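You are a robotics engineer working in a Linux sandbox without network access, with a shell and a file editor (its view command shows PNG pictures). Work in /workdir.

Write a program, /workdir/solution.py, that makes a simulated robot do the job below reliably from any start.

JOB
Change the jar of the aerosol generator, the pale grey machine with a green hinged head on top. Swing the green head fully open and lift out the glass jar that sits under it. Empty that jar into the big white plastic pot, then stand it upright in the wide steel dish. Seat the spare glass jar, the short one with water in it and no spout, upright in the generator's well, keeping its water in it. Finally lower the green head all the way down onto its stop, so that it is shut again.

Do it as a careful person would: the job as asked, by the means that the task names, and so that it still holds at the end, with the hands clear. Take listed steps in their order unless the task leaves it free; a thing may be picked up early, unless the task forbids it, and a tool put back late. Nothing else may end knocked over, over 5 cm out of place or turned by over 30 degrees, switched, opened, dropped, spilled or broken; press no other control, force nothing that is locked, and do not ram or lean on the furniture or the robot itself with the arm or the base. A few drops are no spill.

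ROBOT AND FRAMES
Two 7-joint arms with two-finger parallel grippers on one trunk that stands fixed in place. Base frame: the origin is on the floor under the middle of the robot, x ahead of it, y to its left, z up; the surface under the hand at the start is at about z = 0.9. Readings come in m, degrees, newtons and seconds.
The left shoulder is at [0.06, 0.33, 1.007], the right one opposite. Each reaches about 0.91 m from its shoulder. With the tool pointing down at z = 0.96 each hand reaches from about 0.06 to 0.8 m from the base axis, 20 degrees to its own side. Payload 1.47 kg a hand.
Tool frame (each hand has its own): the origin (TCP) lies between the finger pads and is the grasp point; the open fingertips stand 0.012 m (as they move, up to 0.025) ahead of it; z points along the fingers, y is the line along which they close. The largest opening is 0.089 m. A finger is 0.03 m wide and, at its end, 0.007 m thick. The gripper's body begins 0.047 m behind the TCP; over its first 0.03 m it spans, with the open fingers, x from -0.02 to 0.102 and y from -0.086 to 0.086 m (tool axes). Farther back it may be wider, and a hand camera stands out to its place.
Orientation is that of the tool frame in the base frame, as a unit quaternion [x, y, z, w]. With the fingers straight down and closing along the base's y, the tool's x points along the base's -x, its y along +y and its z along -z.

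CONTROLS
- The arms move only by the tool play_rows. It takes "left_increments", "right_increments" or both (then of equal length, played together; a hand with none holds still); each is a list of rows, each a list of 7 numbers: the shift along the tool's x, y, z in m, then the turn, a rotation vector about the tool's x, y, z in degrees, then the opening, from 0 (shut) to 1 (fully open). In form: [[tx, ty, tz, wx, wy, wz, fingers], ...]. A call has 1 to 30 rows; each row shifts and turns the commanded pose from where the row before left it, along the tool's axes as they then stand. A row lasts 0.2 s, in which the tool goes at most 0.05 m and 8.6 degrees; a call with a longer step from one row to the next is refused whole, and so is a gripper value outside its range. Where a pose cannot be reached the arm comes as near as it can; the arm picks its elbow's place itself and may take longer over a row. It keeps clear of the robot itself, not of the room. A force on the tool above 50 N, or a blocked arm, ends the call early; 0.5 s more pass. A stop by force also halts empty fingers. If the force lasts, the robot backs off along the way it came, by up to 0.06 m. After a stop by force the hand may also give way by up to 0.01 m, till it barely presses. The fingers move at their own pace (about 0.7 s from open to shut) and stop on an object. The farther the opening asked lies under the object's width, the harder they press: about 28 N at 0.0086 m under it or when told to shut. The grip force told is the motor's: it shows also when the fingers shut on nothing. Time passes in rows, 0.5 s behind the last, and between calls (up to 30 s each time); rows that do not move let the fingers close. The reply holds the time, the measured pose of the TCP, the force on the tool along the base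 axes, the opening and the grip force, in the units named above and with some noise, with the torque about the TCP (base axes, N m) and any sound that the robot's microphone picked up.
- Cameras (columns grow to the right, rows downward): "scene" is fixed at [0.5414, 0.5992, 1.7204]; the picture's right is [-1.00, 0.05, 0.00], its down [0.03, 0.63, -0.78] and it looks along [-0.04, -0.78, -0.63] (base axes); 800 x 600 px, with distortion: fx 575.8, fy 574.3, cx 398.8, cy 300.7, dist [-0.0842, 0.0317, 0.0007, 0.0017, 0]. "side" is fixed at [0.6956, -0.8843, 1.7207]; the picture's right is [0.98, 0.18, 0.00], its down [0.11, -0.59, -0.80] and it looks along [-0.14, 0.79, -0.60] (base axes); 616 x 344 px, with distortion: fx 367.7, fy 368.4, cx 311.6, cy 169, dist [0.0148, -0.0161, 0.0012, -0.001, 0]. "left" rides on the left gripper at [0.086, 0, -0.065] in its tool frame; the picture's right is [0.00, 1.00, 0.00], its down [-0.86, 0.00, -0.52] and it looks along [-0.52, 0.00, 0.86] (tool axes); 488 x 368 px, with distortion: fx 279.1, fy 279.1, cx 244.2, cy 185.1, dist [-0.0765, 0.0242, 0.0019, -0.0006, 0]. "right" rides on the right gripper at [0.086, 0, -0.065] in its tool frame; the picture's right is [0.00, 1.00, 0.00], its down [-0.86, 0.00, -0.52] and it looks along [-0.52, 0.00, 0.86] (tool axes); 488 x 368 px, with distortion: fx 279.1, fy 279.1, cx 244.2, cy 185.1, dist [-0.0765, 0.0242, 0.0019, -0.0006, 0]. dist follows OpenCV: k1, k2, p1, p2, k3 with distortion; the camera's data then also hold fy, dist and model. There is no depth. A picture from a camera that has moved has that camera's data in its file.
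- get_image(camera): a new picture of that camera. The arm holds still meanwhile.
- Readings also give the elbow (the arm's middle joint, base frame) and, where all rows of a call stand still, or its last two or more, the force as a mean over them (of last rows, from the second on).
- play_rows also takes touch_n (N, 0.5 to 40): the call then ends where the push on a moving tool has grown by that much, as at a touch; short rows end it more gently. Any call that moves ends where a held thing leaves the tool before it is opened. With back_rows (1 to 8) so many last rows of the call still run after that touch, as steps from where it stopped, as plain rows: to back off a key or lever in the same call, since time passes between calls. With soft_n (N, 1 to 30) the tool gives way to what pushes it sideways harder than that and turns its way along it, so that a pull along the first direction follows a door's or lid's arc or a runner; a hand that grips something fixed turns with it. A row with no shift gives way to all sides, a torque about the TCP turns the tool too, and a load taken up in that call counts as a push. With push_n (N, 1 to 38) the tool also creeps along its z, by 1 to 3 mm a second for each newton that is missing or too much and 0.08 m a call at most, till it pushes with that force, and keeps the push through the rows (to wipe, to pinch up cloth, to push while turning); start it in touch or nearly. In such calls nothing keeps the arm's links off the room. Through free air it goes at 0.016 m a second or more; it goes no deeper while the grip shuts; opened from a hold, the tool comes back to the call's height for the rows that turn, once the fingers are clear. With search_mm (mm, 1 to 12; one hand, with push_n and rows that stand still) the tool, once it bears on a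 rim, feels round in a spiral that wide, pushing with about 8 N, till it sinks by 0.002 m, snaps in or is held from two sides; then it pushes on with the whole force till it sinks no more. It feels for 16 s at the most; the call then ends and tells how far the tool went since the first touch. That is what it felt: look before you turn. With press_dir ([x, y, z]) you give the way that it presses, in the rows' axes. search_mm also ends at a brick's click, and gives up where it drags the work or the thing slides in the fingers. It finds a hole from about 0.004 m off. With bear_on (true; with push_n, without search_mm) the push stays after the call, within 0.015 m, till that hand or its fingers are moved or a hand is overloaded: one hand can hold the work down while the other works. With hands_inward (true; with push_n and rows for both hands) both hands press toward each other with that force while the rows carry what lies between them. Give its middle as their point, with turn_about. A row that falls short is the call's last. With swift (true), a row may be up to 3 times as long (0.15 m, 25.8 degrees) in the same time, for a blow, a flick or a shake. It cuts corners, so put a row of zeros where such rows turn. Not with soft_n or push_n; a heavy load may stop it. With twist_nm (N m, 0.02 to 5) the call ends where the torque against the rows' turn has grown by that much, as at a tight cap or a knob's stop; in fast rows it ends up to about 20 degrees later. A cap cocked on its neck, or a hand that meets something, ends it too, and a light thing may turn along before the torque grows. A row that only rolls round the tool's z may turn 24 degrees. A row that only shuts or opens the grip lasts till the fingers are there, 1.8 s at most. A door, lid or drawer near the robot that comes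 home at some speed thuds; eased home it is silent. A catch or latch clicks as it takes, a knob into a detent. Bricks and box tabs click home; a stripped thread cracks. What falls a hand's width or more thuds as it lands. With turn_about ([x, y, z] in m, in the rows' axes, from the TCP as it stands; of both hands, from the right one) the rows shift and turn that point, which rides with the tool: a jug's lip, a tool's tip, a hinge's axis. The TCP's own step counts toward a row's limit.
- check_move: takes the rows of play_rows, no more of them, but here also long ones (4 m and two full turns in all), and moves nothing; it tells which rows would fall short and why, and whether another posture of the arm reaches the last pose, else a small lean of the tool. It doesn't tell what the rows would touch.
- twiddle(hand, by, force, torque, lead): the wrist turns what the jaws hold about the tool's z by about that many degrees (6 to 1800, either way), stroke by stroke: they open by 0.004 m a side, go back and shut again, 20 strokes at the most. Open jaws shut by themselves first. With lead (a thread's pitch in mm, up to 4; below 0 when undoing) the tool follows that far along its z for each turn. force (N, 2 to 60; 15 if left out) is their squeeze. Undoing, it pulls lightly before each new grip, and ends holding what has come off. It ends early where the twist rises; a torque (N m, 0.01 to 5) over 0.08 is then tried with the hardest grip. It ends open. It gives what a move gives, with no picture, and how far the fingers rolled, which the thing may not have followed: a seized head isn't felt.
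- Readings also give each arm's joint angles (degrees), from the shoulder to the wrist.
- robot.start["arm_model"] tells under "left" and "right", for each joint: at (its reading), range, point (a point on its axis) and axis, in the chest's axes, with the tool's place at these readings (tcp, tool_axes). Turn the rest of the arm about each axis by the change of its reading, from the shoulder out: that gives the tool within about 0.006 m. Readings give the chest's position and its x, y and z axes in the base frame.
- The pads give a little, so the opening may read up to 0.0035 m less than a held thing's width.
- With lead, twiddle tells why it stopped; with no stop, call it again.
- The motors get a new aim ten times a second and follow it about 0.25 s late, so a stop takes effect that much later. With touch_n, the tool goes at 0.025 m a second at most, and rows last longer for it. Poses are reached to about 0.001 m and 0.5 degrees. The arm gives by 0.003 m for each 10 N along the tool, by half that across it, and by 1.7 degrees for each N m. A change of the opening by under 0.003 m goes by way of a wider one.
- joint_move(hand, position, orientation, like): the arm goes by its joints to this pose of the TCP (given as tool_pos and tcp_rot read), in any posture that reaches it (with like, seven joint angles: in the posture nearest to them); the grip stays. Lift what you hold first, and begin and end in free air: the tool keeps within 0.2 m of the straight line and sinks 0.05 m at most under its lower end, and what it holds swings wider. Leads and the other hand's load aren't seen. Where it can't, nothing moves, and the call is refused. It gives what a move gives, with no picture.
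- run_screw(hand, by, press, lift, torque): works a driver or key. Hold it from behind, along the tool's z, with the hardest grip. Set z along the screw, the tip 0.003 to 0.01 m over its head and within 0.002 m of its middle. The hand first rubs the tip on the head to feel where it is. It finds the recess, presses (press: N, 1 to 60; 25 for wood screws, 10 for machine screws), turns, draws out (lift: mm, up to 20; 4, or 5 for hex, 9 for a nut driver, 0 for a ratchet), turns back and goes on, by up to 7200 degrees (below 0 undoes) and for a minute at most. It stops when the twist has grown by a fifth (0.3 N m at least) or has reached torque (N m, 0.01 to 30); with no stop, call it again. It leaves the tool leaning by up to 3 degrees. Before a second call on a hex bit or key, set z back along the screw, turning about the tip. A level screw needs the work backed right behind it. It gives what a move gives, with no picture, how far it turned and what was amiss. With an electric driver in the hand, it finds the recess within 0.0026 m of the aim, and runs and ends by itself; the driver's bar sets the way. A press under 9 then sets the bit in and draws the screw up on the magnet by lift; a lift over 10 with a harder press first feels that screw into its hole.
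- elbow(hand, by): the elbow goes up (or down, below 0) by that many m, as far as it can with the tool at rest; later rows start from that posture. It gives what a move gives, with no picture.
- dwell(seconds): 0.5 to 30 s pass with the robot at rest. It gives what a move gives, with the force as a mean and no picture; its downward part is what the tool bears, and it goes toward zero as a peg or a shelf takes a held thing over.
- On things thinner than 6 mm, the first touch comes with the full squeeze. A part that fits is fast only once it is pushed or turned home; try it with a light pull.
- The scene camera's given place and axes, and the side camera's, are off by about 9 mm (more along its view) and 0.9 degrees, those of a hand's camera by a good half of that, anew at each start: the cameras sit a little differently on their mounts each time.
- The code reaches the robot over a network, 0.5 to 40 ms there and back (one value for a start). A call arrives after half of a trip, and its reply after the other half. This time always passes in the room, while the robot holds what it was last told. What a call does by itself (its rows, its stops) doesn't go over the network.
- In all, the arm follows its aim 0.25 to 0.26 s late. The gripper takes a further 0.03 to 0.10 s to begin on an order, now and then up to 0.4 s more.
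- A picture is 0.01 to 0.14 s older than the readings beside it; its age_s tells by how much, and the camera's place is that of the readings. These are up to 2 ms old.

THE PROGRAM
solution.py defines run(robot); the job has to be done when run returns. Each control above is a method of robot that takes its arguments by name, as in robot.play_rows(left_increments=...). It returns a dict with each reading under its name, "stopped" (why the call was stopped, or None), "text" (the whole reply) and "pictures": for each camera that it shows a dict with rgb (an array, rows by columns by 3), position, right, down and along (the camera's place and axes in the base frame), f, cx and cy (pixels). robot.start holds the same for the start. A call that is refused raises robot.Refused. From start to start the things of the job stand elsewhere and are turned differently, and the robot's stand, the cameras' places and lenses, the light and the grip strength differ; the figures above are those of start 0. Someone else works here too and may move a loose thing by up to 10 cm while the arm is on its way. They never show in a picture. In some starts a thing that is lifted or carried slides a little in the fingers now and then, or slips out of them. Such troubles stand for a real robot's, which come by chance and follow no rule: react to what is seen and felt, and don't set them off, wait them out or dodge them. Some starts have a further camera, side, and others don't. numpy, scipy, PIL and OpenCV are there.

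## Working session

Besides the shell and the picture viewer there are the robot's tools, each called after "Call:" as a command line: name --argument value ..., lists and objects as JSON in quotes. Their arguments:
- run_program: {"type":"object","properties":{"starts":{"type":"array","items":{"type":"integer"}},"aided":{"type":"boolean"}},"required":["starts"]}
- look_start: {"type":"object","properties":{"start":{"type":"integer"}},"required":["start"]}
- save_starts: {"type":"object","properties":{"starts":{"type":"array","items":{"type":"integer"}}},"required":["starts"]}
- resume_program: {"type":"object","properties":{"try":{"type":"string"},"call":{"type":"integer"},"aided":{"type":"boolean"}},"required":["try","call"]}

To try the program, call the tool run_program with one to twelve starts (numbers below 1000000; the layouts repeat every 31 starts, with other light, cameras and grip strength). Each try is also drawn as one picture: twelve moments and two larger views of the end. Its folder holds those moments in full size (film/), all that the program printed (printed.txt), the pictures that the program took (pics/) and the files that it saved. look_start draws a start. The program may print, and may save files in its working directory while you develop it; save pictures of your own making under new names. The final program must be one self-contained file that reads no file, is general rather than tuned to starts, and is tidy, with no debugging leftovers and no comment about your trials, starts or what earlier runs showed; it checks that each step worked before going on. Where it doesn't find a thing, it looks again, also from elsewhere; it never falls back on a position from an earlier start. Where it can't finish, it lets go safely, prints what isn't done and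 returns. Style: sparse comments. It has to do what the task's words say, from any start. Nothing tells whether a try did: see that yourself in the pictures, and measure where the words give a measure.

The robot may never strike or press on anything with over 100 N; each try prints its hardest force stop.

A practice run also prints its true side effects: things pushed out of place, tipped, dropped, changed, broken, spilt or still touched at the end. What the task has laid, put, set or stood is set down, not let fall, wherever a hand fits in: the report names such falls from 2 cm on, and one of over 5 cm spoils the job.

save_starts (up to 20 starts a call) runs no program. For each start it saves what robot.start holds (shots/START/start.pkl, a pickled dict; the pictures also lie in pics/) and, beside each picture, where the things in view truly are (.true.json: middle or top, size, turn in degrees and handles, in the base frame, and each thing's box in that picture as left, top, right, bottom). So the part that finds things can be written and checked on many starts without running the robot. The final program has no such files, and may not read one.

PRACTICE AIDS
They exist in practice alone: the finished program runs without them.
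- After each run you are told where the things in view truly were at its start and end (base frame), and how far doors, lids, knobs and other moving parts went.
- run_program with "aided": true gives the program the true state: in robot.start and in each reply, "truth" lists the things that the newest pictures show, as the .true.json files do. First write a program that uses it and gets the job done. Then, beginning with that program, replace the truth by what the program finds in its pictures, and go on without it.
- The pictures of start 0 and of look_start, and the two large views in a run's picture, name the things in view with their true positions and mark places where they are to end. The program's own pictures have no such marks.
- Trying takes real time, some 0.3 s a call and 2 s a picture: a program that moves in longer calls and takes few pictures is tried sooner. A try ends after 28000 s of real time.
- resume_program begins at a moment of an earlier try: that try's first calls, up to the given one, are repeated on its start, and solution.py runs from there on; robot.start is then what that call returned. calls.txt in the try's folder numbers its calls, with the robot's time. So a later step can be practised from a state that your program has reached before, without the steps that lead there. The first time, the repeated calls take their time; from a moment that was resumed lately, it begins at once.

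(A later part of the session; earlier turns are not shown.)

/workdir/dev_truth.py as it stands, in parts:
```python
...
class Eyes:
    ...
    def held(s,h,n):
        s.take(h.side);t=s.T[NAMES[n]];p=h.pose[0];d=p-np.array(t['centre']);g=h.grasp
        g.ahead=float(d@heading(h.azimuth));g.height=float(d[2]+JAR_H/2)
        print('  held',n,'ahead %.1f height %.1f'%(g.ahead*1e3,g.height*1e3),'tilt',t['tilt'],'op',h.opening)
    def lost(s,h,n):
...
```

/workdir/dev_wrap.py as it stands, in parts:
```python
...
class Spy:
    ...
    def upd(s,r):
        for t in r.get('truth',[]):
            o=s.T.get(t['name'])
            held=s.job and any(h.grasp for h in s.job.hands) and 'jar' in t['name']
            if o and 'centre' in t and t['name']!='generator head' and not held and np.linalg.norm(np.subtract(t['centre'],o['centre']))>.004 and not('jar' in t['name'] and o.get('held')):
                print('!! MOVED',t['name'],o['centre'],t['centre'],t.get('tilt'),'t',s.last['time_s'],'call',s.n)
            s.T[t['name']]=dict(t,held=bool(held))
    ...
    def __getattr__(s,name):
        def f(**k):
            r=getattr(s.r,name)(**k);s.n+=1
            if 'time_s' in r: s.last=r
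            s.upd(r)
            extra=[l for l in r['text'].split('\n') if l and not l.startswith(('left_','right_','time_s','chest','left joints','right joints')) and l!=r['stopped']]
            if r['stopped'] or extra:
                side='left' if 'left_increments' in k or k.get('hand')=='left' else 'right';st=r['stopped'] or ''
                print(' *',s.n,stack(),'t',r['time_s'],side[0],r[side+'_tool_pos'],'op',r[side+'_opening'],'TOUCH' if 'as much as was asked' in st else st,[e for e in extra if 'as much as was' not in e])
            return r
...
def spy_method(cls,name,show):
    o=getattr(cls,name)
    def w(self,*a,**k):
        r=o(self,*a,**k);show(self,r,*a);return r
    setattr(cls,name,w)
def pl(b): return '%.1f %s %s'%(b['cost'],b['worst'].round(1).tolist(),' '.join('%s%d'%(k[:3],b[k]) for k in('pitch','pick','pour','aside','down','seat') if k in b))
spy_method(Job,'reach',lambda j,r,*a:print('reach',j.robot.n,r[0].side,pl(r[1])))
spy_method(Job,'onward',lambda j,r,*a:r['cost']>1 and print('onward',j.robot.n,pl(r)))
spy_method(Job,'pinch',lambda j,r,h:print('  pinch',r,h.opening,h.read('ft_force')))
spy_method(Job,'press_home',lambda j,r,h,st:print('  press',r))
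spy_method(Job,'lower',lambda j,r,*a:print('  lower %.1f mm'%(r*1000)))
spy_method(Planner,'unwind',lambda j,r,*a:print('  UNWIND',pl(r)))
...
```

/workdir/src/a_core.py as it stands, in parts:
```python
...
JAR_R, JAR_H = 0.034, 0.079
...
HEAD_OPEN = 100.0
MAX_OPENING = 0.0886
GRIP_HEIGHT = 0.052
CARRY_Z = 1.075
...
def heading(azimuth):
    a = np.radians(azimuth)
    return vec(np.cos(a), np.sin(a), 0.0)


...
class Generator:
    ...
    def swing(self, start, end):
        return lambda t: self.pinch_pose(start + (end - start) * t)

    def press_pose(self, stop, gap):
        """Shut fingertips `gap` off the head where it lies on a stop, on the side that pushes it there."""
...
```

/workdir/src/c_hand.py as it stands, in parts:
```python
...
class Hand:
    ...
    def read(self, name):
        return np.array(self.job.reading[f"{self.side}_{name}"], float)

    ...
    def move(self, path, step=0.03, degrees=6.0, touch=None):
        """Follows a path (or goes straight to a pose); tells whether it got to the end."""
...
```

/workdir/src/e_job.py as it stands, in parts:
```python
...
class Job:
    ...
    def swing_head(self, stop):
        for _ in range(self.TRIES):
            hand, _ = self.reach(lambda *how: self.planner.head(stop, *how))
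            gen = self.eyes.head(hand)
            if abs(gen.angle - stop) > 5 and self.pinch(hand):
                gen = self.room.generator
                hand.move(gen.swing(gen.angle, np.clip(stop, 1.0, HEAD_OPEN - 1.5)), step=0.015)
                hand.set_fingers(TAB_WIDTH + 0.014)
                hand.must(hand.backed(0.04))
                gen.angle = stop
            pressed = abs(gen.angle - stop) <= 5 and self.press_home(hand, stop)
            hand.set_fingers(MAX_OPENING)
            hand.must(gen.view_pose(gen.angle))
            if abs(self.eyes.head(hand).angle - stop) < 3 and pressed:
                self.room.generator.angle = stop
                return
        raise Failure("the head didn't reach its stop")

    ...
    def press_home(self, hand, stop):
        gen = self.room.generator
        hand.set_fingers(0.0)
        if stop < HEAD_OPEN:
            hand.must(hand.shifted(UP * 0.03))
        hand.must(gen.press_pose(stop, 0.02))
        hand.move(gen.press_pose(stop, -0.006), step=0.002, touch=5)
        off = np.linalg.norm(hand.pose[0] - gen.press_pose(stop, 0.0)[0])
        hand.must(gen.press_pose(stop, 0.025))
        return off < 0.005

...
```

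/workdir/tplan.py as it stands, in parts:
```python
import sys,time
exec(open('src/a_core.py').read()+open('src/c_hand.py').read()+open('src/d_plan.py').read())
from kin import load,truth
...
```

```bash
cd /workdir; python3 - <<'EOF'
s=open('dev_wrap.py').read()
s=s.replace("t['name']!='generator head'","t['name'] not in('generator head','memory card')").replace("and l!=r['stopped']]","and l!=r['stopped'] and not(name=='elbow' and 'out of reach' in l)]")
s=s.replace("if r['stopped'] or extra:","if (r['stopped'] and 'as much as was asked' not in r['stopped']) or [e for e in extra if 'as much as was' not in e]:")
s=s.replace("spy_method(Job,'reach',lambda j,r,*a:print(","spy_method(Job,'reach',lambda j,r,*a:r[1]['cost']>.6 and print(")
s=s.replace("lambda j,r,h:print('  pinch'","lambda j,r,h:(not r or abs(h.read('ft_force')).max()>4) and print('  pinch'").replace("lambda j,r,h,st:print('  press',r)","lambda j,r,h,st:r or print('  press',r)")
s=s.replace("lambda j,r,*a:print('  lower","lambda j,r,*a:abs(r)>.002 and print('  lower")
open('dev_wrap.py','w').write(s)
s=open('dev_truth.py').read()
s=s.replace("        g.ahead=float(d@heading(h.azimuth));g.height=float(d[2]+JAR_H/2)\n        print(","        o=g.ahead,g.height;g.ahead=float(d@heading(h.azimuth));g.height=float(d[2]+JAR_H/2)\n        if np.hypot(o[0]-g.ahead,o[1]-g.height)>.0025 or t['tilt']>2: print(").replace("'op',h.opening)","'op',h.opening,'call',s.job.robot.n)")
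open('dev_truth.py','w').write(s)
s=open('src/e_job.py').read()
s=s.replace('''                hand.move(gen.swing(gen.angle, np.clip(stop, 1.0, HEAD_OPEN - 1.5)), step=0.015)
''','''                near, end = np.clip(stop, 6.0, HEAD_OPEN - 6.0), np.clip(stop, 1.0, HEAD_OPEN - 1.5)
                if hand.move(gen.swing(gen.angle, near), step=0.015):
                    hand.move(gen.swing(near, end), step=0.003)
''')
s=s.replace('''        hand.move(gen.press_pose(stop, -0.006), step=0.002, touch=5)
''','''        if hand.move(gen.press_pose(stop, 0.008), touch=5):
            hand.move(gen.press_pose(stop, -0.006), step=0.0007, touch=5)
''')
open('src/e_job.py','w').write(s)
s=open('src/a_core.py').read()
s=s.replace("GRIP_HEIGHT = 0.052","GRIP_HEIGHT = 0.046")
open('src/a_core.py','w').write(s)
EOF
cat > bt.sh <<'EOF'
cd /workdir; cat src/a_core.py src/c_hand.py src/d_plan.py src/e_job.py dev_truth.py dev_wrap.py > solution.py
EOF
sh bt.sh; grep -v "memory card\|raise_elbow" runs/014_start22/printed.txt | cut -c1-170; grep -v "memory card\|raise_elbow" runs/014_start12/printed.txt | cut -c1-170 | head -20
```

```text
reach 51 right 0.1 [0.0, 0.0, 0.0, 0.0] 
  pinch True 0.0358 [-0.8 -0.5  0.3]
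 * 64 swing_head.press_home.move t 106.2 r [0.784, -0.3405, 1.2342] op 0.0 TOUCH []
  press True
reach 74 right 0.1 [0.0, 0.0, 0.0, 0.0] pit32 pic-31 pou-93 asi-26 dow-79
  held old jar ahead -2.6 height 52.6 tilt 0 op 0.0672
  held old jar ahead -3.1 height 52.0 tilt 0 op 0.0672
  held old jar ahead -3.3 height 52.3 tilt 0 op 0.0672
 * 103 handle.stand_in_dish.lower.move t 178.2 r [0.3217, -0.272, 0.9664] op 0.0668 TOUCH []
  lower 0.1 mm
reach 113 right 0.1 [0.0, 0.0, 0.0, 0.0] pit26 pic138 sea32
  held spare jar ahead -2.6 height 51.0 tilt 0 op 0.0676
  held spare jar ahead -3.2 height 78.1 tilt 0 op 0.0676
  held spare jar ahead -3.3 height 78.0 tilt 0 op 0.0676
  held spare jar ahead -2.5 height 78.6 tilt 1 op 0.0673
 * 129 handle.seat.lower.move t 224.0 r [0.7023, -0.3422, 1.0793] op 0.0673 TOUCH []
  lower 0.7 mm
reach 137 right 0.0 [0.0, 0.0, 0.0, 0.0] 
  pinch True 0.0362 [-0.4 -2.4  0.2]
 * 151 swing_head.press_home.move t 259.7 r [0.6281, -0.34, 1.1219] op 0.0 TOUCH ['heard: thud']
  press True
cpu 28 pics 31
reach 51 left 0.1 [0.0, 0.0, 0.0, 0.2] 
  pinch True 0.0359 [-1.3  1.7  0. ]
 * 64 swing_head.press_home.move t 110.0 l [0.8839, 0.1594, 1.2344] op 0.0 TOUCH []
  press True
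reach 74 left 0.3 [0.0, 0.0, 0.0, 0.0] pit31 pic7 pou-94 asi68 dow-120
  held old jar ahead -2.5 height 52.7 tilt 0 op 0.0674
  held old jar ahead -2.5 height 52.0 tilt 0 op 0.0674
  held old jar ahead -2.3 height 52.0 tilt 0 op 0.0674
 * 103 handle.stand_in_dish.lower.move t 185.6 l [0.351, 0.1736, 0.9663] op 0.0667 TOUCH []
  lower 0.3 mm
reach 113 left 0.0 [0.0, 0.0, 0.0, 0.0] pit29 pic76 sea32
  held spare jar ahead -3.4 height 52.2 tilt 0 op 0.0678
  held spare jar ahead -2.9 height 52.1 tilt 0 op 0.0678
  held spare jar ahead -2.8 height 52.0 tilt 0 op 0.0678
  held spare jar ahead -3.7 height 52.0 tilt 0 op 0.0678
 * 129 handle.seat.lower.move t 229.2 l [0.8018, 0.1584, 1.0518] op 0.0678 TOUCH []
  lower -0.2 mm
reach 137 left 0.2 [0.0, 0.0, 0.0, 0.4] 
  pinch True 0.036 [-1.1 -1.6  0.1]
 * 151 swing_head.press_home.move t 263.7 l [0.7288, 0.16, 1.1218] op 0.0002 TOUCH []
```

Call:
run_program --starts '[13,27,29,4,6,9]' --aided true

```text
start 13: the program ran to its end; ended at 161 s after 88 calls; force stops 0; side effects: spilled 6 ml or g; jar was dropped, not set down; something was spilt; picture: runs/015_start13/film.png
truly, at the start (base frame, m): generator head middle [0.724, 0.11, 1.091], turned to -0.0 degrees (shut 0.0, open 100.0); generator jar middle [0.705, 0.11, 1.039], turned -90.0 degrees; waste water pot middle [0.23, -0.03, 0.965], turned 102.0 degrees; steel parts dish middle [0.225, 0.299, 0.921], turned -90.0 degrees; spare jar middle [0.318, 0.125, 0.939], turned -122.0 degrees; well of the generator top [0.705, 0.11, 1.0], turned -90.0 degrees; absolute filter middle [0.495, -0.36, 0.95], turned -86.0 degrees; clogged filter middle [0.52, -0.27, 0.95], turned -77.0 degrees; coarse filter middle [0.515, -0.455, 0.95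], turned -99.0 degrees; memory card middle [0.48, -0.18, 0.902], turned -78.0 degrees; fan speed dial middle [0.648, -0.262, 0.962], turned to -120.0 degrees (shut -120.0, open 120.0); memory card middle [0.57, -0.165, 0.902], turned -107.0 degrees
truly, at the end (base frame, m): generator head middle [0.807, 0.11, 1.159], turned to 100.0 degrees (shut 0.0, open 100.0); generator jar middle [0.553, 0.096, 0.945], turned -82.0 degrees; waste water pot middle [0.23, -0.03, 0.965], turned 102.0 degrees; steel parts dish middle [0.225, 0.299, 0.921], turned -90.0 degrees; spare jar middle [0.318, 0.125, 0.939], turned -122.0 degrees; well of the generator top [0.705, 0.11, 1.0], turned -90.0 degrees; generator switch middle [0.614, 0.046, 0.951], turned to -12.0 degrees (shut -12.0, open 12.0); ink pad middle [0.511, 0.165, 0.908], turned -82.0 degrees; rubber stamp middle [0.58, -0.04, 0.939], turned -90.0 degrees; test record card middle [0.48, -0.03, 0.901], turned -90.0 degrees; aerosol generator middle [0.725, 0.11, 0.988], turned -90.0 degrees; fan switch middle [0.654, -0.128, 0.936], turned to -12.0 degrees (shut -12.0, open 12.0); memory card middle [0.57, -0.165, 0.902], turned -107.0 degrees; memory card middle [0.48, -0.18, 0.902], turned -78.0 degrees; beaker middle [0.5, 0.4, 0.947], turned -90.0 degrees; flask of salt water middle [0.64, 0.39, 0.972], turned -90.0 degrees
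truly, parts that move: generator head turns from 0 (shut) to 100 (open) degrees: -0 at the start, -0 to 100 on the way, 100 at the end; fan speed dial turns from -120 (shut) to 120 (open) degrees: -120 at the start, -120 to -120 on the way, -120 at the end; cleaner spray trigger turns from 0 (shut) to 20 (open) degrees: -0 at the start, -0 to -0 on the way, -0 at the end; fan switch turns from -12 (shut) to 12 (open) degrees: -12 at the start, -12 to -12 on the way, -12 at the end; generator switch turns from -12 (shut) to 12 (open) degrees: -12 at the start, -12 to -12 on the way, -12 at the end; lab balance side door slides from 0 (shut) to 108 (open) mm: 0 at the start, 0 to 0 on the way, 0 at the end; lab balance tare button slides from 0 (shut) to 2 (open) mm: -0 at the start, -0 to -0 on the way, -0 at the end
reach 76 left 2.1 [0.6, 0.1, 0.2, 0.0] pit33 pic32 pou-97 asi64 dow-121
onward 85 2.0 [0.6, 0.1, 0.3, 0.0] pit33 pou-92 asi60 dow-128
!! MOVED ink pad [0.515, 0.14, 0.908] [0.511, 0.165, 0.908] 0 t 161.3 call 86
 * 86 handle.empty.move t 161.3 l [0.4942, 0.0841, 1.1223] op 0.0547 stopped in row 9 (left hand): the held thing left the tool; the commanded pose is now the measured one []
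LOST {'name': 'generator jar', 'centre': [0.553, 0.096, 0.945], 'size': [0.068, 0.068, 0.079], 'yaw': -82.0, 'tilt': 12, 'foot_top_z': [0.899, 0.991], 'held': False}
FAILURE the old jar slipped out
cpu 32 pics 17

start 27: the program ran to its end; ended at 141 s after 86 calls; force stops 0; side effects: none; picture: runs/015_start27/film.png
truly, at the start (base frame, m): generator head middle [0.824, 0.11, 1.091], turned to -0.0 degrees (shut 0.0, open 100.0); generator jar middle [0.805, 0.11, 1.039], turned -90.0 degrees; waste water pot middle [0.454, -0.123, 0.965], turned 97.0 degrees; steel parts dish middle [0.359, 0.063, 0.921], turned 164.0 degrees; spare jar middle [0.465, 0.301, 0.939], turned -19.0 degrees; well of the generator top [0.805, 0.11, 1.0], turned -90.0 degrees; absolute filter middle [0.595, -0.36, 0.95], turned -86.0 degrees; clogged filter middle [0.62, -0.27, 0.95], turned -77.0 degrees; coarse filter middle [0.615, -0.455, 0.95], turned -99.0 degrees; memory card middle [0.58, -0.18, 0.902], turned -78.0 degrees
truly, at the end (base frame, m): generator head middle [0.907, 0.11, 1.159], turned to 100.0 degrees (shut 0.0, open 100.0); generator jar middle [0.806, 0.11, 1.039], turned -78.0 degrees; waste water pot middle [0.454, -0.123, 0.965], turned 97.0 degrees; steel parts dish middle [0.359, 0.063, 0.921], turned 164.0 degrees; spare jar middle [0.465, 0.301, 0.939], turned -19.0 degrees; well of the generator top [0.805, 0.11, 1.0], turned -90.0 degrees; generator switch middle [0.714, 0.046, 0.951], turned to -12.0 degrees (shut -12.0, open 12.0); aerosol generator middle [0.825, 0.11, 0.988], turned -90.0 degrees; ink pad middle [0.615, 0.14, 0.908], turned -90.0 degrees; rubber stamp middle [0.68, -0.04, 0.939], turned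 -90.0 degrees; test record card middle [0.58, -0.03, 0.901], turned -90.0 degrees; fan switch middle [0.754, -0.128, 0.936], turned to -12.0 degrees (shut -12.0, open 12.0); sponge middle [0.86, 0.31, 0.916]; flask of salt water middle [0.74, 0.39, 0.972], turned -90.0 degrees; memory card middle [0.67, -0.165, 0.902], turned -107.0 degrees; beaker middle [0.6, 0.4, 0.947], turned -90.0 degrees
truly, parts that move: generator head turns from 0 (shut) to 100 (open) degrees: -0 at the start, -0 to 100 on the way, 100 at the end; cleaner spray trigger turns from 0 (shut) to 20 (open) degrees: -0 at the start, -0 to -0 on the way, -0 at the end; generator switch turns from -12 (shut) to 12 (open) degrees: -12 at the start, -12 to -12 on the way, -12 at the end; fan switch turns from -12 (shut) to 12 (open) degrees: -12 at the start, -12 to -12 on the way, -12 at the end
 * 84 handle.lift.move t 140.9 l [0.6897, 0.106, 1.1189] op 0.0547 stopped in row 8 (left hand): the held thing left the tool; the commanded pose is now the measured one []
LOST {'name': 'generator jar', 'centre': [0.806, 0.11, 1.039], 'size': [0.068, 0.068, 0.079], 'yaw': -78.0, 'tilt': 0, 'foot_top_z': [1.0, 1.079], 'held': False}
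FAILURE the old jar slipped out
cpu 19 pics 16

start 29: the program ran to its end; ended at 275 s after 164 calls; force stops 0; side effects: none; picture: runs/015_start29/film.png
truly, at the start (base frame, m): generator head middle [0.824, 0.11, 1.091], turned to -0.0 degrees (shut 0.0, open 100.0); generator jar middle [0.805, 0.11, 1.039], turned -90.0 degrees; waste water pot middle [0.414, -0.163, 0.965], turned -14.0 degrees; steel parts dish middle [0.343, 0.236, 0.921], turned -100.0 degrees; spare jar middle [0.678, 0.295, 0.939], turned 13.0 degrees; well of the generator top [0.805, 0.11, 1.0], turned -90.0 degrees; absolute filter middle [0.595, -0.36, 0.95], turned -86.0 degrees; clogged filter middle [0.62, -0.27, 0.95], turned -77.0 degrees; coarse filter middle [0.615, -0.455, 0.95], turned -99.0 degrees; memory card middle [0.58, -0.18, 0.902], turned -78.0 degrees
truly, at the end (base frame, m): generator head middle [0.824, 0.11, 1.091], turned to -0.0 degrees (shut 0.0, open 100.0); generator jar middle [0.342, 0.239, 0.953], turned -37.0 degrees; waste water pot middle [0.414, -0.163, 0.965], turned -14.0 degrees; steel parts dish middle [0.343, 0.236, 0.921], turned -100.0 degrees; spare jar middle [0.804, 0.109, 1.039], turned -8.0 degrees; well of the generator top [0.805, 0.11, 1.0], turned -90.0 degrees
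truly, parts that move: generator head turns from 0 (shut) to 100 (open) degrees: -0 at the start, -0 to 100 on the way, -0 at the end; cleaner spray trigger turns from 0 (shut) to 20 (open) degrees: -0 at the start, -0 to -0 on the way, -0 at the end; generator switch turns from -12 (shut) to 12 (open) degrees: -12 at the start, -12 to -12 on the way, -12 at the end; fan switch turns from -12 (shut) to 12 (open) degrees: -12 at the start, -12 to -12 on the way, -12 at the end; fan speed dial turns from -120 (shut) to 120 (open) degrees: -120 at the start, -120 to -120 on the way, -120 at the end
reach 139 left 0.7 [0.2, 0.0, 0.2, 0.7] 
cpu 32 pics 31

start 4: the program ran to its end; ended at 299 s after 164 calls; force stops 0; side effects: none; picture: runs/015_start4/film.png
truly, at the start (base frame, m): generator head middle [0.724, -0.04, 1.091], turned to -0.0 degrees (shut 0.0, open 100.0); generator jar middle [0.705, -0.04, 1.039], turned -90.0 degrees; waste water pot middle [0.278, -0.476, 0.965], turned 105.0 degrees; steel parts dish middle [0.269, -0.053, 0.921], turned -10.0 degrees; spare jar middle [0.549, 0.13, 0.939], turned -25.0 degrees; well of the generator top [0.705, -0.04, 1.0], turned -90.0 degrees; cleaner spray trigger middle [0.713, 0.33, 1.125], turned to -0.0 degrees (shut 0.0, open 20.0); beaker middle [0.5, 0.25, 0.947], turned -90.0 degrees; salt pot middle [0.52, 0.36, 0.93], turned -90.0 degrees; weighing dish middle [0.48, 0.465, 0.912], turned -90.0 degrees; flask of salt water middle [0.64, 0.24, 0.972], turned -90.0 degrees; lab balance tare button middle [0.661, 0.48, 0.961], slid to -0.0 (shut 0.0, open 0.002); lab balance side door middle [0.78, 0.439, 1.092], slid to 0.0 (shut 0.0, open 0.108); cleaner spray middle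 [0.75, 0.33, 1.035], turned 0.0 degrees; stirring spoon middle [0.54, 0.61, 0.907], turned -83.0 degrees
truly, at the end (base frame, m): generator head middle [0.724, -0.04, 1.091], turned to -0.0 degrees (shut 0.0, open 100.0); generator jar middle [0.268, -0.054, 0.953], turned -54.0 degrees; waste water pot middle [0.278, -0.476, 0.965], turned 105.0 degrees; steel parts dish middle [0.269, -0.053, 0.921], turned -10.0 degrees; spare jar middle [0.705, -0.04, 1.039], turned -63.0 degrees; well of the generator top [0.705, -0.04, 1.0], turned -90.0 degrees
truly, parts that move: generator head turns from 0 (shut) to 100 (open) degrees: -0 at the start, -0 to 100 on the way, -0 at the end; cleaner spray trigger turns from 0 (shut) to 20 (open) degrees: -0 at the start, -0 to -0 on the way, -0 at the end; lab balance tare button slides from 0 (shut) to 2 (open) mm: -0 at the start, -0 to -0 on the way, -0 at the end; lab balance side door slides from 0 (shut) to 108 (open) mm: 0 at the start, 0 to 0 on the way, 0 at the end; generator switch turns from -12 (shut) to 12 (open) degrees: -12 at the start, -12 to -12 on the way, -12 at the end; fan speed dial turns from -120 (shut) to 120 (open) degrees: -120 at the start, -120 to -120 on the way, -120 at the end; fan switch turns from -12 (shut) to 12 (open) degrees: -12 at the start, -12 to -12 on the way, -12 at the end; second drawer slides from 0 (shut) to 475 (open) mm: 0 at the start, 0 to 0 on the way, 0 at the end
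reach 76 right 1.5 [0.0, 0.5, 0.7, 0.0] pit30 pic-19 pou-87 asi1 dow16
onward 85 1.6 [0.0, 0.6, 0.6, 0.0] pit30 pou-94 asi15 dow15
onward 97 1.5 [0.0, 0.5, 0.6, 0.0] pit30 dow16
cpu 46 pics 31

start 6: the program ran to its end; ended at 283 s after 164 calls; force stops 0; side effects: none; picture: runs/015_start6/film.png
truly, at the start (base frame, m): generator head middle [0.724, -0.24, 1.091], turned to -0.0 degrees (shut 0.0, open 100.0); generator jar middle [0.705, -0.24, 1.039], turned -90.0 degrees; waste water pot middle [0.313, -0.592, 0.965], turned 169.0 degrees; steel parts dish middle [0.292, -0.285, 0.921], turned -72.0 degrees; spare jar middle [0.304, 0.023, 0.939], turned 88.0 degrees; well of the generator top [0.705, -0.24, 1.0], turned -90.0 degrees; weighing dish middle [0.48, 0.265, 0.912], turned -90.0 degrees; stirring spoon middle [0.54, 0.41, 0.907], turned -83.0 degrees; salt pot middle [0.52, 0.16, 0.93], turned -90.0 degrees; lab oven heat dial middle [0.509, 0.575, 0.972], turned to 0.0 degrees (shut 0.0, open 270.0); lab balance tare button middle [0.661, 0.28, 0.961], slid to -0.0 (shut 0.0, open 0.002); beaker middle [0.5, 0.05, 0.947], turned -90.0 degrees; cleaner spray trigger middle [0.713, 0.13, 1.125], turned to -0.0 degrees (shut 0.0, open 20.0); lab oven door middle [0.526, 0.732, 1.255], turned to 0.0 degrees (shut 0.0, open 110.0)
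truly, at the end (base frame, m): generator head middle [0.724, -0.24, 1.091], turned to -0.0 degrees (shut 0.0, open 100.0); generator jar middle [0.295, -0.286, 0.953], turned -145.0 degrees; waste water pot middle [0.313, -0.592, 0.965], turned 170.0 degrees; steel parts dish middle [0.292, -0.285, 0.921], turned -72.0 degrees; spare jar middle [0.705, -0.239, 1.039], turned 25.0 degrees; well of the generator top [0.705, -0.24, 1.0], turned -90.0 degrees; lab oven door middle [0.526, 0.732, 1.255], turned to 0.0 degrees (shut 0.0, open 110.0)
truly, parts that move: generator head turns from 0 (shut) to 100 (open) degrees: -0 at the start, -0 to 100 on the way, -0 at the end; lab oven heat dial turns from 0 (shut) to 270 (open) degrees: 0 at the start, 0 to 0 on the way, 0 at the end; lab balance tare button slides from 0 (shut) to 2 (open) mm: -0 at the start, -0 to -0 on the way, -0 at the end; cleaner spray trigger turns from 0 (shut) to 20 (open) degrees: -0 at the start, -0 to -0 on the way, -0 at the end; lab oven door turns from 0 (shut) to 110 (open) degrees: 0 at the start, 0 to 0 on the way, 0 at the end; fan speed dial turns from -120 (shut) to 120 (open) degrees: -120 at the start, -120 to -120 on the way, -120 at the end; fan switch turns from -12 (shut) to 12 (open) degrees: -12 at the start, -12 to -12 on the way, -12 at the end; generator switch turns from -12 (shut) to 12 (open) degrees: -12 at the start, -12 to -12 on the way, -12 at the end
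  held old jar ahead -3.5 height 49.9 tilt 4 op 0.0664 call 97
  lower 9.1 mm
 * 155 swing_head.press_home.move t 268.9 r [0.6293, -0.2399, 1.1216] op 0.0 TOUCH ['heard: thud']
cpu 33 pics 31

start 9: the program ran to its end; ended at 292 s after 164 calls; force stops 0; side effects: none; picture: runs/015_start9/film.png
truly, at the start (base frame, m): generator head middle [0.774, 0.11, 1.091], turned to -0.0 degrees (shut 0.0, open 100.0); generator jar middle [0.755, 0.11, 1.039], turned -90.0 degrees; waste water pot middle [0.402, -0.241, 0.965], turned -108.0 degrees; steel parts dish middle [0.324, 0.129, 0.921], turned -143.0 degrees; spare jar middle [0.464, 0.51, 0.939], turned 96.0 degrees; well of the generator top [0.755, 0.11, 1.0], turned -90.0 degrees; absolute filter middle [0.545, -0.36, 0.95], turned -86.0 degrees; clogged filter middle [0.57, -0.27, 0.95], turned -77.0 degrees; coarse filter middle [0.565, -0.455, 0.95], turned -99.0 degrees; memory card middle [0.53, -0.18, 0.902], turned -78.0 degrees
truly, at the end (base frame, m): generator head middle [0.774, 0.11, 1.091], turned to -0.0 degrees (shut 0.0, open 100.0); generator jar middle [0.326, 0.127, 0.953], turned 134.0 degrees; waste water pot middle [0.402, -0.241, 0.965], turned -108.0 degrees; steel parts dish middle [0.324, 0.129, 0.921], turned -143.0 degrees; spare jar middle [0.754, 0.11, 1.039], turned 121.0 degrees; well of the generator top [0.755, 0.11, 1.0], turned -90.0 degrees
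truly, parts that move: generator head turns from 0 (shut) to 100 (open) degrees: -0 at the start, -0 to 100 on the way, -0 at the end; cleaner spray trigger turns from 0 (shut) to 20 (open) degrees: -0 at the start, -0 to -0 on the way, -0 at the end; fan speed dial turns from -120 (shut) to 120 (open) degrees: -120 at the start, -120 to -120 on the way, -120 at the end; fan switch turns from -12 (shut) to 12 (open) degrees: -12 at the start, -12 to -12 on the way, -12 at the end; generator switch turns from -12 (shut) to 12 (open) degrees: -12 at the start, -12 to -12 on the way, -12 at the end; lab balance tare button slides from 0 (shut) to 2 (open) mm: -0 at the start, -0 to -0 on the way, -0 at the end; lab balance side door slides from 0 (shut) to 108 (open) mm: 0 at the start, 0 to 0 on the way, 0 at the end; lab oven heat dial turns from 0 (shut) to 270 (open) degrees: 0 at the start, 0 to 0 on the way, 0 at the end
cpu 46 pics 31
```

```bash
cd /workdir; ls; wc -l src/*.py *.py; cat bt.sh
```

```text
ba.py
bt.sh
crop.py
dev_job0.py
dev_truth.py
dev_wrap.py
devlib.py
e1.py
e2.py
e3.py
e4.py
e5.py
e6.py
emu.py
kin.py
lv.py
m1.py
mont.py
ov.py
ov2.py
ov3.py
pics
runs
shots
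solution.py
src
start0
summ.py
tile.py
tplan.py
view
   394 src/a_core.py
   115 src/c_hand.py
   141 src/d_plan.py
   262 src/e_job.py
    38 ba.py
     9 crop.py
   107 dev_job0.py
    31 dev_truth.py
    53 dev_wrap.py
    38 devlib.py
    15 e1.py
    25 e2.py
    31 e3.py
    30 e4.py
    28 e5.py
    30 e6.py
    20 emu.py
    47 kin.py
     8 lv.py
    23 m1.py
    11 mont.py
    30 ov.py
    20 ov2.py
    12 ov3.py
   996 solution.py
    16 summ.py
    13 tile.py
    50 tplan.py
  2593 total
cd /workdir; cat src/a_core.py src/c_hand.py src/d_plan.py src/e_job.py dev_truth.py dev_wrap.py > solution.py
```

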